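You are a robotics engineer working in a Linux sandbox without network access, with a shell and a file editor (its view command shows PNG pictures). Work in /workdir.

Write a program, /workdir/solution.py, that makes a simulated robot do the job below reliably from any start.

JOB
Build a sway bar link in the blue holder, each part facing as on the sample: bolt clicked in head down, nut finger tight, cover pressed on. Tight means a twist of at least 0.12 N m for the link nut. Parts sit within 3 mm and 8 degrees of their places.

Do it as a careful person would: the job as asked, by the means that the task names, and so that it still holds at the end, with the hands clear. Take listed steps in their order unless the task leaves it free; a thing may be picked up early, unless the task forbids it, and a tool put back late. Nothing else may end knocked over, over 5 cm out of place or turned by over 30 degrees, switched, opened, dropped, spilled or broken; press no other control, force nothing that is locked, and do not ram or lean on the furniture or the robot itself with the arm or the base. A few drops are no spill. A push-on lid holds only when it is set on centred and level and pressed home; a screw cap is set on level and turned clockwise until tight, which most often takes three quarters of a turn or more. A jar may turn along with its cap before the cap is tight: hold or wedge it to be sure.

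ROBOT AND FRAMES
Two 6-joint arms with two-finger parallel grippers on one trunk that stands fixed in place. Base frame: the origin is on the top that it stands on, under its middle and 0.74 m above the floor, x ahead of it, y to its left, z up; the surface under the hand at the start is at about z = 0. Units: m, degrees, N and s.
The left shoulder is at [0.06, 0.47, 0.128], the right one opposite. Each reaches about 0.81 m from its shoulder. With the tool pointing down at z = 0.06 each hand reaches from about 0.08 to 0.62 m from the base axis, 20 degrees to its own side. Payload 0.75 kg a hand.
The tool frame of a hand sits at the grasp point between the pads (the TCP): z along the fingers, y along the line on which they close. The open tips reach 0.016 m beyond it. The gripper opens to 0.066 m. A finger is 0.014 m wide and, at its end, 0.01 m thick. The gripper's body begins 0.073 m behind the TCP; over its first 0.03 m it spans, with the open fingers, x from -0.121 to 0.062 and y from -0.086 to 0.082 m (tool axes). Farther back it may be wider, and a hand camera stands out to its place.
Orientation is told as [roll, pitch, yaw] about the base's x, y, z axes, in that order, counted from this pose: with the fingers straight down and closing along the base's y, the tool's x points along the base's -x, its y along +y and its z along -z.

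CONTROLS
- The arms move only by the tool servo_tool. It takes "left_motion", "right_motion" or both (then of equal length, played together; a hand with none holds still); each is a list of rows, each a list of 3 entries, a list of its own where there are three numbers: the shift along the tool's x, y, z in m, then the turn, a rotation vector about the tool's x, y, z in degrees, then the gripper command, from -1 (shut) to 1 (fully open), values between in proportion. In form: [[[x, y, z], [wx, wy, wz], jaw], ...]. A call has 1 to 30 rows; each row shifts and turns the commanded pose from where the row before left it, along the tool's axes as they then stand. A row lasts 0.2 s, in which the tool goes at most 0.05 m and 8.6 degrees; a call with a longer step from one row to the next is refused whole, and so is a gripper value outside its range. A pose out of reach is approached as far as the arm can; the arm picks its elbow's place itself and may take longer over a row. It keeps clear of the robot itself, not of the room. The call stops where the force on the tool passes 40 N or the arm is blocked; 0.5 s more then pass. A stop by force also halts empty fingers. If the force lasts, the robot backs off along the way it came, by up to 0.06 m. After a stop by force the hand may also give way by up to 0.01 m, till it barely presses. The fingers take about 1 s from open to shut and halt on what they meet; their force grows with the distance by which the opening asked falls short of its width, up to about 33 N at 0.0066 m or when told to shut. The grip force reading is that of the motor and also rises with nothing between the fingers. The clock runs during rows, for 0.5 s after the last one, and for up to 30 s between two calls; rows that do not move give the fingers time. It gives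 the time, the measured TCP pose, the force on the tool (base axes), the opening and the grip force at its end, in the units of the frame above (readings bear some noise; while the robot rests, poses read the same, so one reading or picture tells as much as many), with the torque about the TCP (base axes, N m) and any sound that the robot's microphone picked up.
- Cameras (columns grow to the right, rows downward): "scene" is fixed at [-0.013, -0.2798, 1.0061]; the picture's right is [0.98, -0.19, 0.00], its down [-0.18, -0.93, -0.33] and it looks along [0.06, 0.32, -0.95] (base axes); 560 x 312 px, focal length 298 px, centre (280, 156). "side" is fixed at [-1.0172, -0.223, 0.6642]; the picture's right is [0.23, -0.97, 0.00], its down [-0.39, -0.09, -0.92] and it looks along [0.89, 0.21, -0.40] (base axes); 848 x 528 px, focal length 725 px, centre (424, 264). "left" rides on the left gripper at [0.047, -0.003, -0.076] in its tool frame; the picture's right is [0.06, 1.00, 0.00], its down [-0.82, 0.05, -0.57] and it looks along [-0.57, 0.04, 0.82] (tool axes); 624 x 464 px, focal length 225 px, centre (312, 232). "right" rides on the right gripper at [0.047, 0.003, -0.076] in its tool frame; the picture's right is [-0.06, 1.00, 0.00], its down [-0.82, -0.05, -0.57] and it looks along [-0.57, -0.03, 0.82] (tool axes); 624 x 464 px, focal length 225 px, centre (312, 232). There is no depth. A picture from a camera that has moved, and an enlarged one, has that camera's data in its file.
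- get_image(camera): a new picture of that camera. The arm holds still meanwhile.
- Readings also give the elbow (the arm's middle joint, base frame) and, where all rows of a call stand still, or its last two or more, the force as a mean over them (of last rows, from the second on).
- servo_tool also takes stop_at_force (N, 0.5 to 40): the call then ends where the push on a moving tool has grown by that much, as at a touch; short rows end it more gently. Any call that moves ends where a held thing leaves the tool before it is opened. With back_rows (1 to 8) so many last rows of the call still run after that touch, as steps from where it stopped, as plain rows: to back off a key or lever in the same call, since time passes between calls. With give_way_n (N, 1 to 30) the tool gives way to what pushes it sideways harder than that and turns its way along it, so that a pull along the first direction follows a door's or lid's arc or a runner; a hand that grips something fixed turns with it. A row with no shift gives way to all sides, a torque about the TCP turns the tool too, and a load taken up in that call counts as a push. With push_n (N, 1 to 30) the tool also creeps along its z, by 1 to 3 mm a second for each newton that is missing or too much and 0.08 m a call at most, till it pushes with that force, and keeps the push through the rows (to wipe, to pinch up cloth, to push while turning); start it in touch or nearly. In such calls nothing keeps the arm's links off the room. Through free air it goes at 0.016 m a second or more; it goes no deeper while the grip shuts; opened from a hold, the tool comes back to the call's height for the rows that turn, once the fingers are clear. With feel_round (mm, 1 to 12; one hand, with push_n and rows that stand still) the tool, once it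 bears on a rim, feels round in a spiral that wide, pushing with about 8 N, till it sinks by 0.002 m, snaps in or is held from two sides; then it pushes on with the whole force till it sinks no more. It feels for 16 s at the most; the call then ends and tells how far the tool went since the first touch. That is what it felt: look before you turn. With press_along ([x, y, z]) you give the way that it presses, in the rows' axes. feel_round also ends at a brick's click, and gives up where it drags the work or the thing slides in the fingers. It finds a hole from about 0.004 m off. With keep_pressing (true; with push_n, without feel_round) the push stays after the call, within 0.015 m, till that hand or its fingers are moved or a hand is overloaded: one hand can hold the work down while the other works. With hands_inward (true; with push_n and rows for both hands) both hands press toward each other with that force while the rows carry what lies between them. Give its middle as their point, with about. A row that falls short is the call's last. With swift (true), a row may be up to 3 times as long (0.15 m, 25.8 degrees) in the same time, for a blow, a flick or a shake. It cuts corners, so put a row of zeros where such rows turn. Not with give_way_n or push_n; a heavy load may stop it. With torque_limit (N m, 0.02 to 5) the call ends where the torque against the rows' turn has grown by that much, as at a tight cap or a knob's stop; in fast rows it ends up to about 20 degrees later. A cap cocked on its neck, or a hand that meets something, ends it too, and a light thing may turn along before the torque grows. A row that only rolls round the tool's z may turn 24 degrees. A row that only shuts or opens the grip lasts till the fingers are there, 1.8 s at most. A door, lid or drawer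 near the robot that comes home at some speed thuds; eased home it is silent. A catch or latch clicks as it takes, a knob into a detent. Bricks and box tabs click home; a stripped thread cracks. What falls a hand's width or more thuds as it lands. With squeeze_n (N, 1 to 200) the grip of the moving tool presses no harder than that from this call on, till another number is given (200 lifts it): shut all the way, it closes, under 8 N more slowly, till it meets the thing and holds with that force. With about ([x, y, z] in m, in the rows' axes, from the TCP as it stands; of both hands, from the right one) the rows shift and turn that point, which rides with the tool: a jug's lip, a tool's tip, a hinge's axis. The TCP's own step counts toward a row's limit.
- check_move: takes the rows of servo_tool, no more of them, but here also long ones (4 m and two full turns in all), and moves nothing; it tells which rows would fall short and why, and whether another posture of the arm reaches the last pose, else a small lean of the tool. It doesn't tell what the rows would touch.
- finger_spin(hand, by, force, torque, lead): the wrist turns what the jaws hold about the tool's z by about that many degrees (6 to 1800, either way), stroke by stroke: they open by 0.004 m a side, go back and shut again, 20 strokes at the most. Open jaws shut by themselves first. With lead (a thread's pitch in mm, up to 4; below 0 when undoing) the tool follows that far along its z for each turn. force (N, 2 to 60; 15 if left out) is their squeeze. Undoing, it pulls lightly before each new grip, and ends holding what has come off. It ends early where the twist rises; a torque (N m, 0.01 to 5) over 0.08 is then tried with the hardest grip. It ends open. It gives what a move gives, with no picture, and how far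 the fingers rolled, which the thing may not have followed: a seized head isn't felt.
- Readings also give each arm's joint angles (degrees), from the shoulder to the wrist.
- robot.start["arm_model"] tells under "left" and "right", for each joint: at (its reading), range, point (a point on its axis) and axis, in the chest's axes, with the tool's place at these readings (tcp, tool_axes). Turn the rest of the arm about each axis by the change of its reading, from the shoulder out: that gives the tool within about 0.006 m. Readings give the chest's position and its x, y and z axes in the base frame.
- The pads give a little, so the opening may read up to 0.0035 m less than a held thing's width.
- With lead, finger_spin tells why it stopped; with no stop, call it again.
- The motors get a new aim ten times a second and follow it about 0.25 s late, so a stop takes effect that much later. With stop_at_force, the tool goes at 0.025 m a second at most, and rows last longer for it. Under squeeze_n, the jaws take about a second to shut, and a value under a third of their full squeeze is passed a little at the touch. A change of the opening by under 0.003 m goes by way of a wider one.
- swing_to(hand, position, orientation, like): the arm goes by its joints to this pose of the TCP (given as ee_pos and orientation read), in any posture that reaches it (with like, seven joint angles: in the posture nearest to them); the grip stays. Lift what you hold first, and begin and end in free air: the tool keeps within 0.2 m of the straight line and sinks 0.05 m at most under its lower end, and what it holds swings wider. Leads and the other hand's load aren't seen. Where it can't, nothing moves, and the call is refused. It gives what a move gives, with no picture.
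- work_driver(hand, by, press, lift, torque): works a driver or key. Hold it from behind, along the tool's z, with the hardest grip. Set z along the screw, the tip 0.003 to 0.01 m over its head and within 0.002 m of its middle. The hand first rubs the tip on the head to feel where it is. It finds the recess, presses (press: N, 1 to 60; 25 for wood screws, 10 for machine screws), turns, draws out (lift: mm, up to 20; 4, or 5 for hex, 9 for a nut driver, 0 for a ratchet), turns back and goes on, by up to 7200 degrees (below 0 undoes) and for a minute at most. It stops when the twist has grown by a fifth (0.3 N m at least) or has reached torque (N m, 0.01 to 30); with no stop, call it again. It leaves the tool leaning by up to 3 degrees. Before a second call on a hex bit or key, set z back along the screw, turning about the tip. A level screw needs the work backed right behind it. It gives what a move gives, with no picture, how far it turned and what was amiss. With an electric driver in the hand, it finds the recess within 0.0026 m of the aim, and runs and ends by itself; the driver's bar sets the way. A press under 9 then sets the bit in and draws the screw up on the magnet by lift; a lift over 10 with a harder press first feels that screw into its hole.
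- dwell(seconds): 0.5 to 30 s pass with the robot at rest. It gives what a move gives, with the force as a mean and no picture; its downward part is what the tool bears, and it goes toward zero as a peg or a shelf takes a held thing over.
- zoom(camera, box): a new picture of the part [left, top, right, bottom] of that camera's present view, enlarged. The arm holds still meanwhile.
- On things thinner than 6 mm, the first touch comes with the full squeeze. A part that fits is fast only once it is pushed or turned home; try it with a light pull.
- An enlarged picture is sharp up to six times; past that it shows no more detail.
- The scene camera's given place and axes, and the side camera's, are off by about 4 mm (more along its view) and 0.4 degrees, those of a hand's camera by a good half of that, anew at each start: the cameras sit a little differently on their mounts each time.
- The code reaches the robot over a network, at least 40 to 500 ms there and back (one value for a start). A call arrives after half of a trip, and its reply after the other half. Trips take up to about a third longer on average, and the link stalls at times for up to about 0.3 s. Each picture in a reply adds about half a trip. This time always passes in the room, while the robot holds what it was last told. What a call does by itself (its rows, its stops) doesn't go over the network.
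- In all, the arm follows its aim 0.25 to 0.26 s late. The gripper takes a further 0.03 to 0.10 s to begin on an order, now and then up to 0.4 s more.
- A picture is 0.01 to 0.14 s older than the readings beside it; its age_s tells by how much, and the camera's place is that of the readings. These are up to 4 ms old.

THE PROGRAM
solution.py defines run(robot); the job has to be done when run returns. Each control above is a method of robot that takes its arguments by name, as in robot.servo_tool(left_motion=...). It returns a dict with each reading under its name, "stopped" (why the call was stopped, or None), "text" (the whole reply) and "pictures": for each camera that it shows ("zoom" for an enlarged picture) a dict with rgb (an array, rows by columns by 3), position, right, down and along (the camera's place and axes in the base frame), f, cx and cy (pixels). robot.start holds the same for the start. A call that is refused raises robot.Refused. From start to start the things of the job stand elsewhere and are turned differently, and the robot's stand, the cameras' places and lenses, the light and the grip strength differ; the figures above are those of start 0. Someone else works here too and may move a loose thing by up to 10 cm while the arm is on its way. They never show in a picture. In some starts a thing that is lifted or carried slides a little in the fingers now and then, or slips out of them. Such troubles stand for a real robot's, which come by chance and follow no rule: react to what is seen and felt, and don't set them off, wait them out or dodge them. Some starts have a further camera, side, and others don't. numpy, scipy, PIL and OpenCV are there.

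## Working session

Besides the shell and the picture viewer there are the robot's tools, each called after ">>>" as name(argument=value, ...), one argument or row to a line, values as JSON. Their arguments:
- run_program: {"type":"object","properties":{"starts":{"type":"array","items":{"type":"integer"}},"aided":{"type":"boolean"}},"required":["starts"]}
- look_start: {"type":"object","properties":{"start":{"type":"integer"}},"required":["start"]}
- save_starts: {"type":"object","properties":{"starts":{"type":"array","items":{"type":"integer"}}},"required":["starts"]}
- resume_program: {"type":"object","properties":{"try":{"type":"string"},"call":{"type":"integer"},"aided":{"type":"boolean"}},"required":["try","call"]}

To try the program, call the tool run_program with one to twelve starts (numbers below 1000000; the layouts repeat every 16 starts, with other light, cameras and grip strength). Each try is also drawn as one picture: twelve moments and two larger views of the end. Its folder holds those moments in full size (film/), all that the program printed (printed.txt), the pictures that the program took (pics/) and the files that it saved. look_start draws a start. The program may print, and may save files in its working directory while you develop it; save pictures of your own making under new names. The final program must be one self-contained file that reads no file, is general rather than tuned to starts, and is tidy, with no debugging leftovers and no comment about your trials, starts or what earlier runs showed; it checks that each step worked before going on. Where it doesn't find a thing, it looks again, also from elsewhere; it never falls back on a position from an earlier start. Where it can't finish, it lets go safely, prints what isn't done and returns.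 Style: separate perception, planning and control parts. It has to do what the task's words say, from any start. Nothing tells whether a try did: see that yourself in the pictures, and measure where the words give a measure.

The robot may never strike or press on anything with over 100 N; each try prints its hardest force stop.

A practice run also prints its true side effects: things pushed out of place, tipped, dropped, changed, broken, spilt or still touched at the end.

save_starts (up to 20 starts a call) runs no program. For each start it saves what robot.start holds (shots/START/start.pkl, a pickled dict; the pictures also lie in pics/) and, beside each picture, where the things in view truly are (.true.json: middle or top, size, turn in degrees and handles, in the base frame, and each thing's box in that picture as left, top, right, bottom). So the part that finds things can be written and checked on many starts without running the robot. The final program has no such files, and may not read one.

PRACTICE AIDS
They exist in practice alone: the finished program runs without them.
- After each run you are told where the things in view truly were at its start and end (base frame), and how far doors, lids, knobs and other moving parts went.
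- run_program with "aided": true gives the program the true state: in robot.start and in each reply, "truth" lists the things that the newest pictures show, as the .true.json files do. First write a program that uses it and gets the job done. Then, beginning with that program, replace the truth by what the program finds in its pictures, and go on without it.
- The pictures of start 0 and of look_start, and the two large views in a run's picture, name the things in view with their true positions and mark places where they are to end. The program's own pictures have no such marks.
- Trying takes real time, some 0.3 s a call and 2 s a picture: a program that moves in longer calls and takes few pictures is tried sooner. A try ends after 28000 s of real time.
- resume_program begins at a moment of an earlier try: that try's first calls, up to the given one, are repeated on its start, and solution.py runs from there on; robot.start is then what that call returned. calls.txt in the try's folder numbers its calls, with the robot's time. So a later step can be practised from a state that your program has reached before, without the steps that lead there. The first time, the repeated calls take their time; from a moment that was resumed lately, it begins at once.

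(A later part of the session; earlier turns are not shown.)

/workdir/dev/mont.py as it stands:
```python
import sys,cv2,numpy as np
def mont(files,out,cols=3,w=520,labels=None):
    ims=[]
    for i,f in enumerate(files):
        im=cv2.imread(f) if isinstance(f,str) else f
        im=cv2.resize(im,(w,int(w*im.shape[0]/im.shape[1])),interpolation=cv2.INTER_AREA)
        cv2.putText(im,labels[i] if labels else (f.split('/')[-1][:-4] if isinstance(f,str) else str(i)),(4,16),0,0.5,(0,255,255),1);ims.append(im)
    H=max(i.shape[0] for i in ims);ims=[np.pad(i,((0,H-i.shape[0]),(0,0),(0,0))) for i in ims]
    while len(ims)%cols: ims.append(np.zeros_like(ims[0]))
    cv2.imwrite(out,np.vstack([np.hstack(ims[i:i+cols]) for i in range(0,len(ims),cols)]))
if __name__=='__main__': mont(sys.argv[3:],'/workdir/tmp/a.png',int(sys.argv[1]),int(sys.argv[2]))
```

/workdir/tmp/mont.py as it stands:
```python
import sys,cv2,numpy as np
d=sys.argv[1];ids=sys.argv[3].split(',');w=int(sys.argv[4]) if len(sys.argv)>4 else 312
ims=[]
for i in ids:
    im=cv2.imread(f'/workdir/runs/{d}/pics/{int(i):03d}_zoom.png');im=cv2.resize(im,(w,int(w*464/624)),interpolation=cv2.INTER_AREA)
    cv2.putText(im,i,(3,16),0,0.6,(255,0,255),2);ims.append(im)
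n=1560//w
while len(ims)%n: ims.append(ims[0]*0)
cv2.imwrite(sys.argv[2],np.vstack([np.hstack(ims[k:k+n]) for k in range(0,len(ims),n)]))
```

```bash
cd /workdir; cat src/m_skills.py
```

```text
# ======================================================================
# Control: taking parts and setting them down
# ======================================================================

FOUND, SURE = 0.3, 0.45


class Handling:
    """Picks parts up, keeps track of them in the hand, and sets them down."""

    def __init__(self, rig):
        self.rig, self.scene, self.eyes, self.planner = rig, rig.scene, rig.eyes, rig.planner

    def missed(self, hand, part):
        """Note that a part is not there for a hand; one on a peg is given up only after some more looks."""
        self.scene.mirages.append((part.kind, part.pose.p, hand.pose(HAND_CAMERA[hand.side])))
        if part.peg is None or len(self.scene.failed_looks(part)) > 1:
            self.scene.forget(part)
        return Stuck(f"a {part.kind.name} is not where it was seen")

    def examine(self, part):
        """Tell from close by how a loose part lies."""
        hand = self.rig.look_at(part.pose.p, 10 * DEG, 0.04 + part.kind.half, part=part)
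        view = self.eyes.at(hand.side, corners(part.kind.shape, part.pose), 15 * MM)
        fit = self.scene.study(view, part)
        note('examined', part.kind.name, part.pose.p * 1000, part.pose.axis, '->', fit.pose.p * 1000, fit.pose.axis, [(round(f.score, 2), round(angle_between(f.pose.axis, UP) / DEG)) for f in best_fit.all])
        if fit.score < FOUND:
            raise self.missed(hand, part)
        sunk = self.scene.floor(fit.pose.p) - lowest(part_balls(part.kind, fit.pose))
        part.pose, part.doubt, part.examined = fit.pose.moved(np.clip(sunk - 0.5 * MM, 0, 3 * MM) * UP), 1.5 * MM, True

    def refit(self, hand, grasp, reach):
        """Fit the part of a grasp in an enlarged picture, near where it is believed to be."""
        part = grasp.part
        kind = part.kind
        shape, target = (BOLT_END, part.pose * BOLT_TIP) if kind is BOLT else (kind.shape, part.pose)
        view = self.eyes.at(hand.side, corners(shape, target), reach + 3 * MM)
        prior = spread((5 * MM, 5 * MM, 1.5 * MM), (1 if kind is BOLT else 4) * DEG, 20 * DEG, target.axis)
        hiders = self.scene.hiders(target.p, [part])
        fit = best_of(locate(view, shape, start, prior, reach, hiders, keep=2) for start in spins(shape, target))
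        fit = settled(view, kind, fit, hiders)
        pose = fit.pose * target.inv * part.pose
        note('refit', kind.name, round(fit.score, 2), pose.minus(part.pose) * np.repeat([1000, 1 / DEG], 3), pose.p * 1000)
        if fit.score < FOUND:
            raise self.missed(hand, part)
        if kind is NUT:
            grasp.R = rot_z(wrap(pose.minus(part.pose)[5], 60 * DEG)) @ grasp.R
        part.pose = pose

    def take(self, grasp):
        hand, part = self.rig.hands[grasp.side], grasp.part
        note('TAKE', part.kind.name, part.peg, grasp.side, 'cost %.1f clearance %.0f bite %.1f' % (grasp.cost, grasp.clearance / MM, grasp.bite / MM), 'axis', grasp.R[:, 2])
        hand.set_opening(grasp.opening)
        self.rig.travel(hand, grasp.backed(grasp.hover))
        self.refit(hand, grasp, 8 * MM)
        above = grasp.bite + 4 * MM + min(part.kind.half - grasp.along, 12 * MM)
        hand.slide(grasp.backed(above))
        self.refit(hand, grasp, 3 * MM)
        hand.settle(grasp.backed(above), grasp.pinch, 1.2 * MM)
        if norm(hand.pose.p - grasp.backed(above).p) > 10 * MM:
            raise Stuck(f"something keeps the hand from a {part.kind.name}")
        hand.slide(grasp.tool)
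        hand.settle(grasp.tool, grasp.pinch, 0.8 * MM, (3 if grasp.by_ends else 0.8) * MM)
        hand.open(0, rest=4)
        note('gripped', round(hand.width * 1000, 1), hand.pose.inv(grasp.tool.p) * 1000)
        if not -4 * MM < hand.width - grasp.width < 3.5 * MM:
            hand.open(grasp.opening)
            raise self.missed(hand, part)
        hand.load = Part(part.kind, hand.pose.inv * part.pose, 0.0)
        hand.load.pose.p[1] = 0
        try:
            hand.slide(self.planner.lift(hand, part))
        finally:
            if hand.holds:
                self.scene.forget(part)
        self.check_load(hand)

    def check_load(self, hand):
        """Find how the load lies in the fingers; returns by what angle it has turned there."""
        load, kind = hand.load, hand.load.kind
        if not hand.holds:
            raise Stuck(f"the {kind.name} has slipped out of the fingers")
        before = load.pose
        fit = self.sight_bolt(hand) if kind is BOLT else self.sight_load(hand)
        new = hand.pose.inv * fit.pose  #D
        note('load', round(fit.score, 2), new.minus(before) * np.repeat([1000, 1 / DEG], 3), new.p * 1000, new.axis / DEG)
        if fit.score < FOUND:
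            raise Stuck(f"the {kind.name} is not seen in the fingers")
        load.pose = hand.pose.inv * fit.pose
        return min(angle_between(load.pose.axis, axis) for axis in (before.axis, -before.axis)[:1 + kind.two_ended])

    def sight_load(self, hand):
        """Fit the load where it was; only if it is not clearly there, also as if it had swivelled in the fingers."""
        load, kind = hand.load, hand.load.kind
        hiders = [hidden_by(BOLT.shape, part.pose) for part in self.scene.stack[:1]]
        pose = hand.pose * load.pose
        view = self.eyes.at(hand.side, corners(kind.shape, pose), 6 * MM)
        fit = fit_held(view, kind.shape, pose, hiders)
        unmoved = norm(fit.pose.p - pose.p) < 1.2 * MM and angle_between(fit.pose.axis, pose.axis) < 2.5 * DEG
        if fit.score < (FOUND if unmoved else SURE):
            pivot = hand.pose * Pose(None, (PAD_X, 0, min(load.pose.p[2], TIP_Z - 4 * MM)))
            swivelled = fit_swivelled(view, kind, pose, pivot, hiders)
            centred = abs(hand.pose.inv(swivelled.pose.p)[1]) < 2 * MM
            note('   unsure', round(fit.score, 2), fit.count, round(swivelled.score, 2), swivelled.count, centred)
            if centred and swivelled.score > fit.score + 0.08 and swivelled.worth() > 1.1 * fit.worth():
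                return swivelled
        return fit

    def sight_bolt(self, hand):
        """Fit the held bolt's upper end, which may have slid along its length, and then its head."""
        load = hand.load
        end = hand.pose * load.pose * BOLT_TIP
        view = self.eyes.at(hand.side, corners(BOLT_END, end), 6 * MM)
        fit = fit_held(view, BOLT_END, end)
        if fit.score < SURE:
            slid = [end.moved(-slide * MM * end.axis) for slide in range(-12, 40, 5)]
            view = self.eyes.at(hand.side, np.vstack([corners(BOLT_END, pose) for pose in slid]), 6 * MM)
            fit = best_of(fit_held(view, BOLT_END, pose) for pose in slid)
        if fit.score > FOUND:
            note('   end', round(fit.score, 2), hand.pose.inv(fit.pose.p) * 1000)
            held = Pose(load.pose.R, hand.pose.inv(fit.pose.p)) * BOLT_TIP.inv
            for reach in (8 * MM, 30 * MM):
                view = self.eyes.at(hand.side, (hand.pose * held)([(0, 0, -0.079)]), 12 * MM + reach)
                fit = fit_head(view, hand.pose * held, reach)
                if fit.score > FOUND:
                    break
        return fit

    def lose(self, hand):
        """Give up a load that has slipped out; the bolt is expected to stand on its head below the hand."""
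        if hand.load and hand.load.kind is BOLT and self.scene.lacks(BOLT):
            place = flat(hand.pose(hand.load.pose.p))
            self.scene.parts.append(Part(BOLT, Pose(None, place + (self.scene.floor(place) + BOLT.half) * UP), 6 * MM))
        self.let_go(hand)

    def let_go(self, hand):
        if hand.opening == 0:
            hand.open(hand.width + 12 * MM)
        hand.load = None

    def set_down(self, hand, step):
        tool, load = self.planner.setting(hand, step), hand.load
        note('SET DOWN', tool.p * 1000, 'axis', tool.axis, 'tilt', step.tilt(tool * load.pose) / DEG)
        self.rig.travel(hand, tool.moved(0.035 * UP), 12 * MM)
        hand.slide(tool.moved(4 * MM * UP))
        hand.sink(hand.pose(load.pose.p)[2] - tool(load.pose.p)[2] + 3 * MM, load.pose.p)
        hand.relax()
        note('set', (hand.pose(load.pose.p) - tool(load.pose.p)) * 1000, hand.force)
        self.scene.parts.append(Part(load.kind, hand.pose * load.pose, 5 * MM))
        self.let_go(hand)
        hand.slide(hand.pose.moved(0.04 * UP))
        hand.rise(self.planner.way_out(hand))

    def pick_up(self, part, step, direct=True):
        """Take a part so that it can be mounted or else turned toward that; one that is new is only examined."""
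        if not part.examined:
            return self.examine(part)
        grasp = direct and self.planner.direct_grasp(part, step) or self.planner.turning_grasp(part, step)
        if grasp is None:
            part.examined, self.planner.failed_grasps = False, []
            raise Stuck(f"neither hand can get at a {part.kind.name}")
        try:
            self.take(grasp)
        except Stuck:
            self.planner.failed_grasps.append(grasp.tool)
            part.examined = part.peg is not None
            raise

    def make_room(self):
        """Move the loose parts that lie right beside the link's place to free spots."""
        for _ in range(12):
            hand, parts = self.rig.loaded_hand(), self.planner.in_the_way()
            if hand:
                self.set_down(hand, first_step(hand.load.kind))
            elif parts:
                self.pick_up(parts[0], first_step(parts[0].kind), direct=False)

    def fetch(self, step):
        """Take a part for a step, turning it over first if need be; returns the hand's offer of it."""
        for _ in range(16):
            hand, part = self.rig.loaded_hand(), self.planner.choose(step)
            if hand:
                offer = self.planner.offer(hand.side, hand.load, step)
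                if offer:
                    return hand, offer
                self.set_down(hand, step)
            elif part:
                self.pick_up(part, step)
            else:
                raise Stuck(f"no {step.kind.name} is found")
        raise Stuck(f"the {step.kind.name} could not be turned the right way up")
```

```bash
cd /workdir; cat src/l_rig.py
```

```text
# ======================================================================
# Control: moving about and looking
# ======================================================================

WORK_AREA = np.array([(x, y, z) for x in (-0.15, 0.40) for y in (-0.42, 0.42) for z in (0, 0.05)]
                     + [(x, y, 0.2) for x in (-0.12, 0.38) for y in (-0.2, 0.2)])
SEARCH_PLACES = [(-0.02, 0.17), (0.2, 0.3), (0.22, 0.08), (0.22, -0.1), (0.2, -0.3), (-0.02, -0.2)]
FAR_LOOKS = [(0, 0, 0.28), (80, 0, 0.23), (-80, 0, 0.23), (0, -20, 0.24), (0, 30, 0.22)]
NEAR_LOOKS = [(-50, 0, 0.2), (60, 0, 0.12)]


class Rig:
    """The robot with what it knows: it moves its hands clear of things, and looks."""

    def __init__(self, robot):
        self.link = Link(robot)
        self.calibration = Calibration(robot.start)
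        self.hands = {side: Hand(self.link, side, self.calibration) for side in SIDES}
        self.eyes = Eyes(self.link, self.calibration, self.hands)
        self.scene = Scene(self.calibration)
        self.planner = Planner(self.scene, self.hands)

    def loaded_hand(self):
        return next((hand for hand in self.hands.values() if hand.load), None)

    def travel(self, hand, goal, berth=20 * MM):
        self.park(self.hands[other_side(hand.side)])
        hand.follow(*self.planner.route(hand, goal, berth))

    def come_down(self, hand, goal):
        """Go to a pose close over something by way of a higher one, as a long move may end too low."""
        self.travel(hand, hand.raised(goal, 14 * MM), 15 * MM)
        hand.slide(hand.raised(goal, 2 * MM))
        hand.settle(goal, within=2 * MM, tries=4)

    def park(self, hand):
        if not hand.parked:
            hand.follow(*self.planner.route(hand, PARKED[hand.side], 20 * MM))
            hand.anchor()

    def draw_back(self):
        """Take both hands up and out of the scene camera's view, before anything is known of the table."""
        for side, hand in self.hands.items():
            tucked = joints_for(side, Pose(grip_axes(hand.q[0]), flat(SHOULDER[side]) + 0.33 * heading(hand.q[0]) + 0.3 * UP))
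            hand.follow([hand.true_joints, tucked, joints_for(side, PARKED[side])])
            hand.anchor()

    def hiders(self, hand, point, but=()):
        """Tests for what the hand's load and the parts about a point hide."""
        load = [hidden_by(hand.load.kind.shape, hand.pose * hand.load.pose)] if hand.load else []
        return load + self.scene.hiders(point, but)

    def look_at(self, point, pitch, distance, turn=0.0, part=None):
        """Bring a hand's camera to see a point, and the part there, from close by; returns that hand."""
        rated = []
        for side, hand in self.hands.items():
            effort = norm(flat(point - SHOULDER[side])) + 0.3 * self.planner.idle(side) + bool(hand.load)
            poses = self.planner.lookouts(side, point, turn, pitch, distance, 15 * MM)
            for rank, pose in enumerate(poses if part else islice(poses, 1)):
                blindness = self.planner.blindness(side, pose, part) if part else 0
                rated.append((effort + 0.02 * rank + 0.04 * strain(joints_for(side, pose)) + blindness, hand, pose))
        if not rated:
            raise Stuck("neither hand's camera can be brought to the place")
        _, hand, pose = min(rated, key=lambda entry: entry[0])
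        if not hand.load:
            hand.set_opening(FULL_WIDTH)
        self.travel(hand, pose, 15 * MM)
        return hand

    def sight_fingertips(self, hand):
        """Learn how the camera sits on the hand."""
        shape = fingertips(FULL_WIDTH)
        view = self.eyes.at(hand.side, corners(shape, hand.pose), 12 * MM)
        view.blind[:] = False
        tool = self.calibration.tool(hand.side, view.q)
        prior = spread(8 * MM, 0.05 * DEG, 0.5 * DEG, view.pose.axis)
        fit = shaken(view, shape, locate(view, shape, tool, prior, 8 * MM), prior, depth_shakes(view, tool, 0.015))
        note('tips', hand.side, round(fit.score, 2))
        return fit.score > 0.4 and self.calibration.learn(view, fit)

    def sight_fixture(self, hand, name):
        """Learn from a fixture where the hand truly is."""
        shape, pose = FIXTURES[name], self.scene.fixture(name)
        doubt = self.calibration.doubt(self.eyes.lens(hand.side), name)
        view = self.eyes.at(hand.side, corners(shape, pose), 2.5 * doubt + 4 * MM)
        view.blind |= silhouette(view, POLE, Pose())
        hiders = self.hiders(hand, pose.p, [part for part in self.scene.parts if part.peg]) if doubt < 3 * MM else ()
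        fit = fit_fixture(view, shape, self.scene.stocked(name), pose, doubt, hiders)
        taken = fit.score > 0.35 and self.calibration.learn(view, fit, name)  #D
        note('fixture', hand.side, name, 'doubt %.1f score %.2f' % (doubt / MM, fit.score), taken, self.calibration.last[0], self.calibration.last[1] * np.repeat([1000, 1 / DEG], 3))
        return taken  #D
        return fit.score > 0.35 and self.calibration.learn(view, fit, name)

    def sight_from(self, hand, names, turn, pitch, distance):
        """Sight the first of some fixtures that the hand can get a look at in this way."""
        for name in (name for name in names if name in self.scene.fixtures):
            for pose in self.planner.lookouts(hand.side, self.scene.fixture(name).p, turn * DEG, pitch * DEG, distance, 20 * MM):
                self.travel(hand, pose)
                return self.sight_fixture(hand, name)
        return False

    def calibrate(self, hand):
        """Learn where a hand truly is from several looks at the nearer board, or else at any fixture."""
        shoulder = SHOULDER[hand.side]
        boards = sorted(self.scene.fixtures - {"holder"}, key=lambda name: norm(self.scene.fixture(name).p - shoulder))
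        for names, looks in ((boards, FAR_LOOKS), (boards + ["holder"], FAR_LOOKS[:1] + FAR_LOOKS[:0:-1])):
            self.sight_fingertips(hand)
            taken = sum(self.sight_from(hand, names, *look) for look in looks)
            self.sight_fingertips(hand)
            if taken >= 3:
                for look in NEAR_LOOKS:
                    self.sight_from(hand, ["holder"], *look)
                return
            self.calibration.unlearn([s for s in self.calibration.sightings if s.source == hand.side])
        raise Stuck(f"the {hand.side} hand cannot tell where it is")

    def overview(self):
        for hand in self.hands.values():
            self.park(hand)
        return self.eyes.mosaic("scene", WORK_AREA, 0.75 * MM)

    def get_bearings(self):
        """Find the fixtures, learn from them where the hands truly are, and find the parts."""
        view = self.overview()
        self.scene.note_layout(view)
        if not self.scene.fixtures:
            raise Stuck("neither the holder nor a parts board is seen")
        for hand in self.hands.values():
            self.calibrate(hand)
        self.scene.note_layout(self.calibration.adopt(view))
        self.find_parts(view, layout=True)
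        if "holder" not in self.scene.fixtures:
            raise Stuck("the holder is not found")

    def find_parts(self, overview, layout=False):
        """Note the parts in an overview; the hands' cameras search for the rest, or for the rest of the layout too."""
        self.scene.note_parts(overview)
        for x, y in SEARCH_PLACES:
            kinds = self.scene.missing()
            if kinds or layout and self.scene.unknown():
                note('search', self.scene.unknown(), x, y)
                hand = self.look_at(np.array([x, y, 0]), -10 * DEG, 0.25 if layout else 0.2)
                around = [(x + dx, y + dy, 0) for dx in (-0.17, 0.17) for dy in (-0.17, 0.17)]
                view = self.eyes.mosaic(hand.side, np.array(around), 0.7 * MM)
                if layout:
                    self.scene.note_layout(view)
                self.scene.note_parts(view, kinds)
        self.scene.note_parts(overview, self.scene.missing(), lenient=True)

    def survey(self):
        """Bring what is known of the table up to date."""
        view = self.overview()
        self.scene.follow_boards(view)
        self.scene.note_layout(view)
        self.find_parts(view)
```

```bash
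cd /workdir; cat src/o_job.py; grep -n "" runs/066_start266/calls.txt | sed -n '500,640p' | cut -c1-150
```

```text
# ======================================================================
# Control: the job
# ======================================================================

SETBACKS = (Stuck, ValueError, np.linalg.LinAlgError, cv2.error)


class Job:
    """Works through the steps, checks each, and gets over what goes wrong on the way."""

    def __init__(self, robot):
        self.rig = Rig(robot)
        self.scene, self.builder = self.rig.scene, Builder(self.rig)
        self.done, self.heard = 0, 0

    @property
    def step(self):
        return STEPS[min(self.done, len(STEPS) - 1)]

    def seen_on_link(self, step):
        """The pose in which a step's part is seen on the link, from one of a few sides, if it is."""
        seat = step.seat(self.scene.fixture("holder"))
        shape, pose = (BOLT_END, bolt_end(seat.p)) if step.kind is BOLT else (step.kind.shape, seat)
        for turn in np.array([0, 60, -60]) * DEG:
            hand = self.rig.look_at(pose.p, 25 * DEG, 0.1, turn)
            for rise in np.array([0, 5, 10] if step.kind in (NUT, COVER) else [0]) * MM:
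                fit = self.builder.sight(hand, shape, pose.moved(rise * UP), 6 * MM)
                if fit.score > 0.4:
                    return seat.moved(fit.pose.p - pose.p)
        return None

    def is_seated(self, step):
        pose = self.seen_on_link(step)
        return pose is not None and abs(pose.p[2] - step.seat(self.scene.fixture("holder")).p[2]) < 4 * MM

    def trace(self, step):
        """Find out whether a step's part, which no hand holds, is on the link or on the table."""
        stack = self.scene.stack
        if len(stack) > self.done:
            pose = self.seen_on_link(step)
            stack[-1].unseen = pose is None
            if pose is not None:
                stack[-1].pose = pose
                return
        self.rig.survey()
        if not self.scene.lacks(step.kind):
            del stack[self.done:]
            self.builder.tight &= step.kind is not NUT

    def work(self, failures):
        """Do the present step, or what is left of it, and check it."""
        step = self.step
        if failures:
            self.recover(failures)
        if len(self.scene.stack) == self.done:
            self.builder.mount(step)
        elif step.kind is NUT and not self.builder.tight:
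            self.builder.run_down()
        elif step.kind is not NUT and not self.is_seated(step):
            self.builder.push_home(step)
        if not self.is_seated(step):
            raise Stuck(f"the {step.kind.name} is not seen in its place")
        self.scene.stack[-1].unseen = False
        catch, since = (step, self.heard) if step.kind is COVER else (STEPS[0], 0)
        if not self.rig.link.latched(since):
            self.builder.push_home(catch)
            if not self.rig.link.latched(since):
                raise Stuck(f"the {catch.kind.name} does not click in")

    def free_hands(self):
        for hand in self.rig.hands.values():
            if hand.adrift or not hand.parked:
                self.builder.back_off(hand, self.step)

    def recover(self, failures):
        """Look again for what was lost; a part that keeps failing is set down, to be grasped anew."""
        hand = self.rig.loaded_hand()
        if hand is None:
            self.trace(self.step)
        elif failures % 3 == 0 and self.step.kind is not BOLT:
            self.builder.handling.set_down(hand, self.step)

    def persist(self, action, tries):
        """Try an action, which is told how often it has failed, until it works."""
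        for failures in range(tries):
            try:
                if failures:
                    self.free_hands()
                return action(failures)
            except SETBACKS as trouble:
                note('TROUBLE', trouble)
                if failures == tries - 1:
                    raise
                print(f"Trying again: {trouble}.")

    def prepare(self, failures):
        if failures and self.rig.loaded_hand() is None:
            self.rig.survey()
        for part in self.scene.waiting(SPACER):
            self.builder.handling.examine(part)
        self.builder.handling.make_room()

    def build(self):
        self.rig.draw_back()
        self.persist(lambda failures: self.rig.get_bearings(), 3)
        checkpoint(self, 'bearings')  #D
        self.persist(self.prepare, 8)
        while self.done < len(STEPS):
            checkpoint(self, 'step %d' % self.done)  #D
            self.persist(self.work, 10)
            self.done, self.heard = self.done + 1, len(self.rig.link.sounds)

    def withdraw(self):
        """Set down whatever is still held, and take the hands away from the work."""
        with suppress(*SETBACKS):
            self.free_hands()
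        for hand in self.rig.hands.values():
            with suppress(*SETBACKS):
                if hand.load:
                    self.builder.handling.set_down(hand, self.step)
            with suppress(*SETBACKS):
                self.rig.park(hand)


def main(robot):
    job = Job(robot)
    try:
        job.build()
        print("The link is built: bolt clicked in, nut tight, cover pressed on.")
    except SETBACKS as trouble:
        print(f"Stopped, because {trouble}. Not done:", ", ".join(step.kind.name for step in STEPS[job.done:]))
    job.withdraw()
500:500 738.9 s servo_tool
501:501 739.7 s swing_to
502:502 743.9 s servo_tool
503:503 743.9 s get_image
504:504 744.0 s zoom
505:505 744.1 s zoom
506:506 744.2 s zoom
507:507 747.2 s servo_tool
508:508 747.2 s get_image
509:509 747.3 s zoom
510:510 747.4 s zoom
511:511 747.5 s zoom
512:512 750.9 s servo_tool
513:513 751.0 s get_image
514:514 751.0 s zoom
515:515 751.2 s zoom
516:516 751.3 s zoom
517:517 752.7 s servo_tool
518:518 757.9 s servo_tool
519:519 758.7 s swing_to
520:520 758.7 s get_image
521:521 758.8 s zoom
522:522 759.0 s zoom
523:523 759.1 s zoom
524:524 759.2 s zoom
525:525 759.3 s zoom
526:526 759.4 s zoom
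527:527 759.5 s zoom
528:528 767.4 s servo_tool
529:529 767.4 s get_image
530:530 767.5 s zoom
531:531 767.6 s zoom
532:532 767.7 s zoom
533:533 771.0 s servo_tool
534:534 771.1 s get_image
535:535 771.2 s zoom
536:536 771.3 s zoom
537:537 771.4 s zoom
538:538 774.8 s servo_tool
539:539 774.8 s get_image
540:540 774.9 s zoom
541:541 775.0 s zoom
542:542 775.1 s zoom
543:543 779.6 s servo_tool
544:544 780.4 s swing_to
545:545 784.6 s servo_tool
546:546 784.6 s get_image
547:547 784.7 s zoom
548:548 784.9 s zoom
549:549 785.0 s zoom
550:550 787.9 s servo_tool
551:551 788.0 s get_image
552:552 788.1 s zoom
553:553 788.2 s zoom
554:554 788.3 s zoom
555:555 791.7 s servo_tool
556:556 791.7 s get_image
557:557 791.8 s zoom
558:558 791.9 s zoom
559:559 792.0 s zoom
560:560 793.4 s servo_tool
561:561 798.6 s servo_tool
562:562 799.4 s swing_to
563:563 799.5 s get_image
564:564 799.5 s zoom
565:565 799.7 s zoom
566:566 799.8 s zoom
567:567 799.9 s zoom
568:568 800.0 s zoom
569:569 800.1 s zoom
570:570 800.2 s zoom
571:571 807.9 s servo_tool
572:572 808.0 s get_image
573:573 808.0 s zoom
574:574 808.2 s zoom
575:575 808.3 s zoom
576:576 811.7 s servo_tool
577:577 811.7 s get_image
578:578 811.8 s zoom
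579:579 811.9 s zoom
580:580 812.0 s zoom
581:581 815.4 s servo_tool
582:582 815.4 s get_image
583:583 815.5 s zoom
584:584 815.6 s zoom
585:585 815.7 s zoom
586:586 820.2 s servo_tool
587:587 821.0 s swing_to
588:588 825.2 s servo_tool
589:589 825.3 s get_image
590:590 825.4 s zoom
591:591 825.5 s zoom
592:592 825.6 s zoom
593:593 828.7 s servo_tool
594:594 828.7 s get_image
595:595 828.8 s zoom
596:596 828.9 s zoom
597:597 829.1 s zoom
598:598 832.5 s servo_tool
599:599 832.5 s get_image
600:600 832.6 s zoom
601:601 832.8 s zoom
602:602 832.9 s zoom
603:603 834.3 s servo_tool
604:604 839.5 s servo_tool
605:605 840.3 s swing_to
606:606 840.4 s get_image
607:607 840.5 s zoom
608:608 840.6 s zoom
609:609 840.7 s zoom
610:610 840.8 s zoom
611:611 840.9 s zoom
612:612 841.0 s zoom
613:613 841.1 s zoom
614:614 849.4 s servo_tool
615:615 849.4 s get_image
616:616 849.5 s zoom
617:617 849.7 s zoom
618:618 849.8 s zoom
619:619 853.1 s servo_tool
620:620 853.2 s get_image
621:621 853.2 s zoom
622:622 853.4 s zoom
623:623 853.5 s zoom
624:624 856.8 s servo_tool
625:625 856.9 s get_image
626:626 856.9 s zoom
627:627 857.1 s zoom
628:628 857.2 s zoom
629:629 861.7 s servo_tool
630:630 862.5 s swing_to
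631:631 866.8 s servo_tool
632:632 866.8 s get_image
633:633 866.9 s zoom
634:634 867.0 s zoom
635:635 867.1 s zoom
636:636 870.1 s servo_tool
637:637 870.2 s get_image
638:638 870.3 s zoom
639:639 870.4 s zoom
640:640 870.5 s zoom
```

```bash
cd /workdir; sed -n '395,500p' runs/066_start266/calls.txt | cut -c1-60 | paste - - - - ; ls runs/066_start266/pics | sed -n '440,600p' | grep png | paste - - - - - - - -
```

```text
395 621.8 s swing_to	396 626.0 s servo_tool	397 626.1 s zoom	398 631.0 s servo_tool
399 631.7 s swing_to	400 635.3 s servo_tool	401 635.4 s zoom	402 637.4 s servo_tool
403 637.5 s zoom	404 638.9 s servo_tool	405 639.9 s servo_tool	406 641.0 s servo_tool
407 643.0 s servo_tool	408 644.8 s servo_tool	409 646.6 s servo_tool	410 650.2 s servo_tool
411 650.9 s swing_to	412 651.0 s get_image	413 651.1 s zoom	414 651.2 s zoom
415 651.3 s zoom	416 651.4 s zoom	417 651.5 s zoom	418 651.6 s zoom
419 651.7 s zoom	420 658.6 s servo_tool	421 658.7 s zoom	422 660.7 s servo_tool
423 660.8 s zoom	424 662.4 s servo_tool	425 663.4 s servo_tool	426 664.5 s servo_tool
427 665.9 s servo_tool	428 666.9 s servo_tool	429 668.8 s servo_tool	430 670.4 s servo_tool
431 671.4 s servo_tool	432 676.3 s servo_tool	433 677.1 s swing_to	434 677.1 s get_image
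435 677.2 s zoom	436 677.3 s zoom	437 677.4 s zoom	438 677.5 s zoom
439 677.7 s zoom	440 677.8 s zoom	441 677.9 s zoom	442 686.2 s servo_tool
443 686.3 s get_image	444 686.4 s zoom	445 686.5 s zoom	446 686.6 s zoom
447 689.9 s servo_tool	448 689.9 s get_image	449 690.0 s zoom	450 690.1 s zoom
451 690.2 s zoom	452 693.4 s servo_tool	453 693.4 s get_image	454 693.5 s zoom
455 693.6 s zoom	456 693.7 s zoom	457 698.3 s servo_tool	458 699.0 s swing_to
459 703.2 s servo_tool	460 703.3 s get_image	461 703.4 s zoom	462 703.5 s zoom
463 703.6 s zoom	464 706.6 s servo_tool	465 706.6 s get_image	466 706.7 s zoom
467 706.8 s zoom	468 706.9 s zoom	469 710.3 s servo_tool	470 710.4 s get_image
471 710.5 s zoom	472 710.6 s zoom	473 710.7 s zoom	474 712.1 s servo_tool
475 717.3 s servo_tool	476 718.1 s swing_to	477 718.1 s get_image	478 718.2 s zoom
479 718.3 s zoom	480 718.4 s zoom	481 718.6 s zoom	482 718.7 s zoom
483 718.8 s zoom	484 719.1 s zoom	485 726.9 s servo_tool	486 726.9 s get_image
487 727.0 s zoom	488 727.1 s zoom	489 727.2 s zoom	490 730.5 s servo_tool
491 730.6 s get_image	492 730.7 s zoom	493 730.8 s zoom	494 730.9 s zoom
495 734.0 s servo_tool	496 734.1 s get_image	497 734.2 s zoom	498 734.3 s zoom
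499 734.4 s zoom	500 738.9 s servo_tool		
600_zoom.png	601_zoom.png	602_zoom.png	604_right.png	605_zoom.png	606_zoom.png	607_zoom.png	612_scene.png
613_zoom.png	614_zoom.png	615_zoom.png	616_zoom.png	617_zoom.png	618_zoom.png	619_zoom.png	621_left.png
622_zoom.png	623_zoom.png	624_zoom.png	626_left.png	627_zoom.png	628_zoom.png	629_zoom.png	631_left.png
632_zoom.png	633_zoom.png	634_zoom.png	638_right.png	639_zoom.png	640_zoom.png	641_zoom.png	643_right.png
644_zoom.png	645_zoom.png	646_zoom.png	648_right.png	649_zoom.png	650_zoom.png	651_zoom.png	655_scene.png
656_zoom.png	657_zoom.png	658_zoom.png	659_zoom.png	660_zoom.png	661_zoom.png	662_zoom.png	664_left.png
665_zoom.png	666_zoom.png	667_zoom.png	669_left.png	670_zoom.png	671_zoom.png	672_zoom.png	674_left.png
675_zoom.png	676_zoom.png	677_zoom.png	681_right.png	682_zoom.png	683_zoom.png	684_zoom.png	686_right.png
687_zoom.png	688_zoom.png	689_zoom.png	691_right.png	692_zoom.png	693_zoom.png	694_zoom.png	698_scene.png
699_zoom.png	700_zoom.png	701_zoom.png	702_zoom.png	703_zoom.png	704_zoom.png	705_zoom.png	707_left.png
708_zoom.png							
```

```bash
cd /workdir; ls runs/066_start266/pics | grep png | sort -n | awk -F_ '$1>380 && $1<480' | paste - - - - - - - -; ls runs/066_start266/pics | grep png | wc -l
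```

```text
382_zoom.png	387_zoom.png	393_zoom.png	394_zoom.png	397_zoom.png	400_zoom.png	407_zoom.png	412_zoom.png
414_zoom.png	421_zoom.png	424_zoom.png	425_zoom.png	432_zoom.png	434_zoom.png	442_zoom.png	446_zoom.png
449_zoom.png	458_scene.png	459_zoom.png	460_zoom.png	461_zoom.png	462_zoom.png	463_zoom.png	464_zoom.png
465_zoom.png	467_zoom.png	469_zoom.png					
386
```

```bash
cd /workdir; python3 tmp/mont.py 066_start266 tmp/o.png 421,424,425,432,434,442,446,449,467,469 390
```

```text
(no output)
```

View /workdir/tmp/o.png

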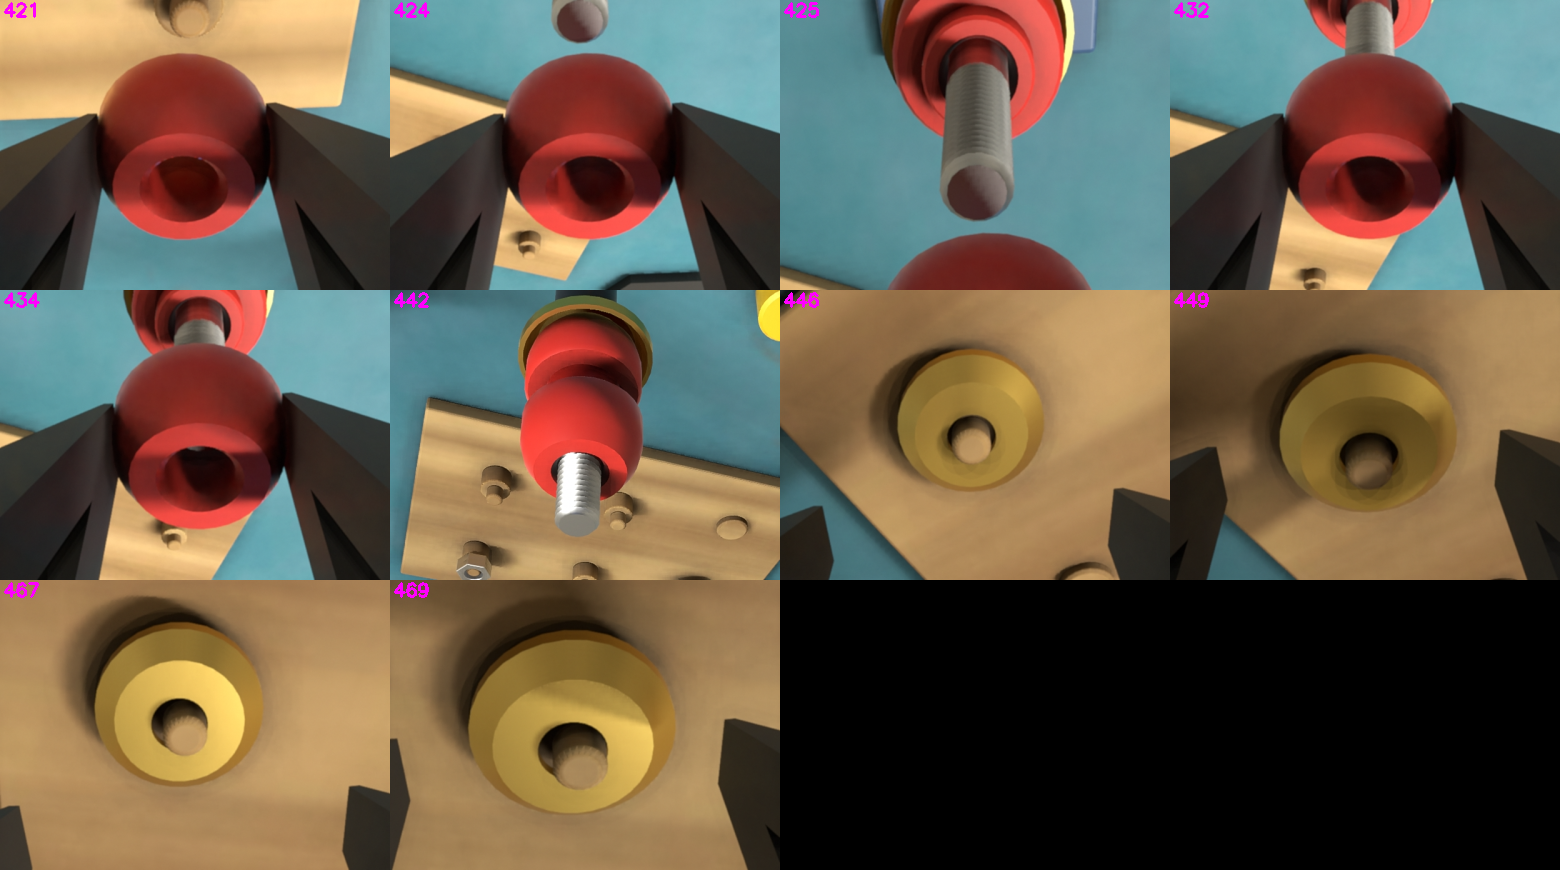

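```bash
cd /workdir; cp solution.py tmp/solution_066.py; cp -r src tmp/src_bak_0600; cat dev/y5.py; cat dev/mk.sh; cd dev; ./mk.sh y5.py
```

```text
quiet()
#!/bin/bash
cd /workdir/dev; (echo "import os;os.environ['OPENBLAS_NUM_THREADS']='1'"; cat ../src/*.py xlib.py $@) > ../solution.py; python3 -m pyflakes ../solution.py 2>/dev/null | grep -v 'imported but' ; python3 -c "import ast;ast.parse(open('../solution.py').read())"
```

>>> run_program(
  starts=[266,256],
)

```text
start 266: the program ran to its end; ended at 1243 s after 771 calls; force stops 0; side effects: none; picture: runs/067_start266/film.png
truly, at the start (base frame, m): dished washer middle [0.205, 0.226, 0.023], turned -114.0 degrees; red bushing middle [0.325, 0.345, 0.01], turned 83.0 degrees; red bushing middle [0.105, -0.14, 0.029], turned -95.0 degrees; dished washer middle [0.23, -0.216, 0.018], turned -95.0 degrees; black spacer middle [0.194, 0.039, 0.028], turned 16.0 degrees; dished washer middle [0.17, -0.146, 0.023], turned -95.0 degrees; red bushing middle [0.137, 0.027, 0.018], turned 167.0 degrees; red bushing middle [0.264, 0.199, 0.029], turned -114.0 degrees; dished washer middle [0.172, 0.311, 0.018], turned -114.0 degrees; long link bolt middle [0.291, 0.259, 0.091], turned -114.0 degrees; link nut middle [0.1, -0.205, 0.023], turned -95.0 degrees; yellow nut cover middle [0.211, -0.012, 0.009], turned -140.0 degrees; sample link middle [0.34, -0.04, 0.094], turned -90.0 degrees; sample sign middle [0.34, -0.165, 0.023], turned -90.0 degrees; nut board middle [0.167, -0.181, 0.013], turned -95.0 degrees; bolt board middle [0.219, 0.258, 0.017], turned -114.0 degrees
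truly, at the end (base frame, m): dished washer middle [0.12, 0.051, 0.132], turned -140.0 degrees; red bushing middle [0.12, 0.049, 0.141], turned -87.0 degrees; red bushing middle [0.12, 0.05, 0.062], turned -103.0 degrees; dished washer middle [0.12, 0.051, 0.07], turned -74.0 degrees; black spacer middle [0.12, 0.05, 0.101], turned 49.0 degrees; dished washer middle [0.12, 0.05, 0.032], turned -104.0 degrees; red bushing middle [0.12, 0.05, 0.041], turned -142.0 degrees; red bushing middle [0.12, 0.05, 0.161], turned -145.0 degrees; dished washer middle [0.12, 0.05, 0.17], turned -119.0 degrees; long link bolt middle [0.12, 0.05, 0.104], turned -150.0 degrees; link nut middle [0.12, 0.05, 0.178], turned -132.0 degrees; yellow nut cover middle [0.12, 0.05, 0.183], turned -149.0 degrees; washer fluid jug middle [0.54, -0.42, 0.135], turned -82.0 degrees; bolt board middle [0.219, 0.258, 0.017], turned -114.0 degrees; grease tube middle [0.54, 0.41, 0.075], turned -96.0 degrees; sample sign middle [0.34, -0.165, 0.023], turned -90.0 degrees
Trying again: a bushing is not where it was seen.
The link is built: bolt clicked in, nut tight, cover pressed on.

start 256: the program ran to its end; ended at 1422 s after 962 calls; force stops 1, the hardest at 40 N; side effects: none; picture: runs/067_start256/film.png
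truly, at the start (base frame, m): dished washer middle [0.058, 0.124, 0.023], turned -73.0 degrees; red bushing middle [-0.071, 0.221, 0.014], turned -158.0 degrees; red bushing middle [0.008, -0.259, 0.029], turned -66.0 degrees; dished washer middle [0.153, -0.267, 0.018], turned -66.0 degrees; black spacer middle [0.097, -0.028, 0.036], turned 175.0 degrees; dished washer middle [0.068, -0.233, 0.023], turned -66.0 degrees; red bushing middle [0.056, -0.181, 0.01], turned 121.0 degrees; red bushing middle [0.12, 0.143, 0.029], turned -73.0 degrees; dished washer middle [-0.023, 0.167, 0.018], turned -73.0 degrees; long link bolt middle [0.101, 0.205, 0.091], turned -73.0 degrees; link nut middle [0.034, -0.319, 0.023], turned -66.0 degrees; yellow nut cover middle [0.074, -0.344, 0.018], turned -62.0 degrees; sample link middle [0.29, -0.14, 0.094], turned -90.0 degrees; washer fluid jug middle [0.49, -0.52, 0.135], turned -82.0 degrees; sample sign middle [0.29, -0.265, 0.023], turned -90.0 degrees; grease tube middle [0.49, 0.31, 0.075], turned -96.0 degrees
truly, at the end (base frame, m): dished washer middle [0.07, -0.05, 0.132], turned -67.0 degrees; red bushing middle [0.07, -0.05, 0.141], turned -7.0 degrees; red bushing middle [0.07, -0.051, 0.062], turned -91.0 degrees; dished washer middle [0.07, -0.05, 0.07], turned -42.0 degrees; black spacer middle [0.07, -0.05, 0.101], turned -93.0 degrees; dished washer middle [0.069, -0.05, 0.032], turned -48.0 degrees; red bushing middle [0.07, -0.05, 0.041], turned 87.0 degrees; red bushing middle [0.07, -0.051, 0.161], turned -94.0 degrees; dished washer middle [0.07, -0.05, 0.17], turned -69.0 degrees; long link bolt middle [0.07, -0.05, 0.104], turned -90.0 degrees; link nut middle [0.07, -0.05, 0.178], turned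 -112.0 degrees; yellow nut cover middle [0.07, -0.05, 0.183], turned -4.0 degrees; washer fluid jug middle [0.49, -0.52, 0.135], turned -82.0 degrees; sample sign middle [0.29, -0.265, 0.023], turned -90.0 degrees; grease tube middle [0.49, 0.31, 0.075], turned -96.0 degrees; nut board middle [0.079, -0.259, 0.013], turned -68.0 degrees
Trying again: the right arm was stopped: stopped in row 2 (right hand): the force on the tool passed its limit at 40 N (the readings are from after the stop); the commanded pose is now the measured one.
The link is built: bolt clicked in, nut tight, cover pressed on.
```

```bash
cd /workdir; grep -n "TAKE\|gripped\|TROUBLE\|refit" runs/067_start266/notes.txt | cut -c1-220 | tail -40
```

```text
161:[235] TAKE spacer None left cost 0.8 clearance 7 bite 8.0 axis [-0.09 -0.16 -0.98]
162:[237] refit spacer 0.62 [-2.01 -4.86  1.78  1.17 -0.12  0.01] [193.15  38.47  28.82]
163:[239] refit spacer 0.62 [-0.15  0.36  0.67  0.03  0.01  0.  ] [193.01  38.83  29.49]
166:[241] gripped 15.1 [ 0.45 -0.06 -0.36]
190:[276] TAKE washer ('bolt board', 1) left cost 0.5 clearance 7 bite 6.0 axis [ 0.09 -0.15 -0.98]
191:[278] refit washer 0.74 [ 0.49 -1.69 -0.62  0.11  0.14 -0.  ] [205.46 226.19  21.88]
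192:[280] refit washer 0.69 [ 0.01 -0.48  0.93 -0.11 -0.11  0.  ] [205.46 225.71  22.82]
195:[284] gripped 32.2 [-0.14  0.49  1.01]
213:[307] TROUBLE a bushing is not where it was seen
222:[320] TAKE bushing None left cost 1.3 clearance 7 bite 6.4 axis [ 0.29  0.5  -0.82]
223:[322] refit bushing 0.77 [ 0.81  0.64  2.46 -0.29 -0.67 -0.  ] [396.15 294.03  12.59]
224:[324] refit bushing 0.76 [-0.07 -0.18 -0.25 -0.04 -0.23 -0.  ] [396.08 293.86  12.35]
228:[336] gripped 26.2 [-0.03 -0.59  1.79]
233:[348] TAKE bushing None left cost 1.2 clearance 7 bite 7.0 axis [-0.43 -0.16 -0.89]
234:[350] refit bushing 0.79 [-2.41  1.57  0.15 -0.04  0.12 -0.01] [ 13.98 180.28  13.55]
235:[352] refit bushing 0.79 [-0.16 -0.02  0.17  0.01  0.05 -0.07] [ 13.82 180.26  13.72]
238:[357] gripped 26.1 [ 0.36 -0.02  0.58]
262:[390] TAKE bushing ('bolt board', 0) left cost 0.5 clearance 7 bite 7.0 axis [ 0.1  -0.14 -0.98]
263:[392] refit bushing 0.69 [ 0.12 -2.31  0.05  0.4  -0.04 -0.  ] [264.61 199.5   29.35]
264:[394] refit bushing 0.7 [-0.21 -0.38  0.5  -0.03  0.12  0.  ] [264.4  199.12  29.85]
267:[397] gripped 27.6 [-0.38 -1.06 -1.31]
287:[430] TAKE washer ('bolt board', 2) left cost 0.6 clearance 7 bite 3.8 axis [ 0.02 -0.17 -0.98]
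288:[432] refit washer 0.68 [ 0.37 -2.13 -1.55  0.27  0.03  0.  ] [171.92 311.43  16.05]
289:[434] refit washer 0.7 [ 0.44 -0.61  0.64 -0.1  -0.    0.  ] [172.35 310.83  16.69]
292:[438] gripped 31.4 [0.39 0.41 0.12]
312:[467] TAKE nut ('nut board', 3) right cost 1.8 clearance 7 bite 2.5 axis [ 0.  0. -1.]
313:[471] refit nut 0.58 [ 0.27  1.   -0.37 -0.7   1.44  0.23] [ 101.26 -202.5    22.63]
314:[473] refit nut 0.62 [ 0.45  0.19  0.52 -0.02 -1.06 -0.22] [ 101.7  -202.32   23.15]
317:[476] gripped 15.9 [ 0.06  0.43 -0.22]
347:[535] gripped 15.9 -132.6856627032073
368:[561] gripped 16.1 -144.1733724420021
390:[594] gripped 16.4 -138.47214497409402
411:[628] gripped 16.2 -149.2573172165015
433:[656] gripped 16.1 -142.85940244968162
455:[684] gripped 16.1 -135.20724189383466
476:[711] gripped 16.3 -146.40670968322533
499:[737] TAKE cover None left cost 0.5 clearance 7 bite 4.0 axis [ 0.05 -0.16 -0.99]
500:[739] refit cover 0.73 [ 0.12  0.18 -0.02  0.03 -0.02  0.  ] [211.55 -13.28   9.5 ]
501:[741] refit cover 0.75 [ 0.   -0.22  0.71  0.02  0.02 -0.  ] [211.56 -13.5   10.21]
504:[745] gripped 25.9 [ 0.07 -0.27 -0.94]
```

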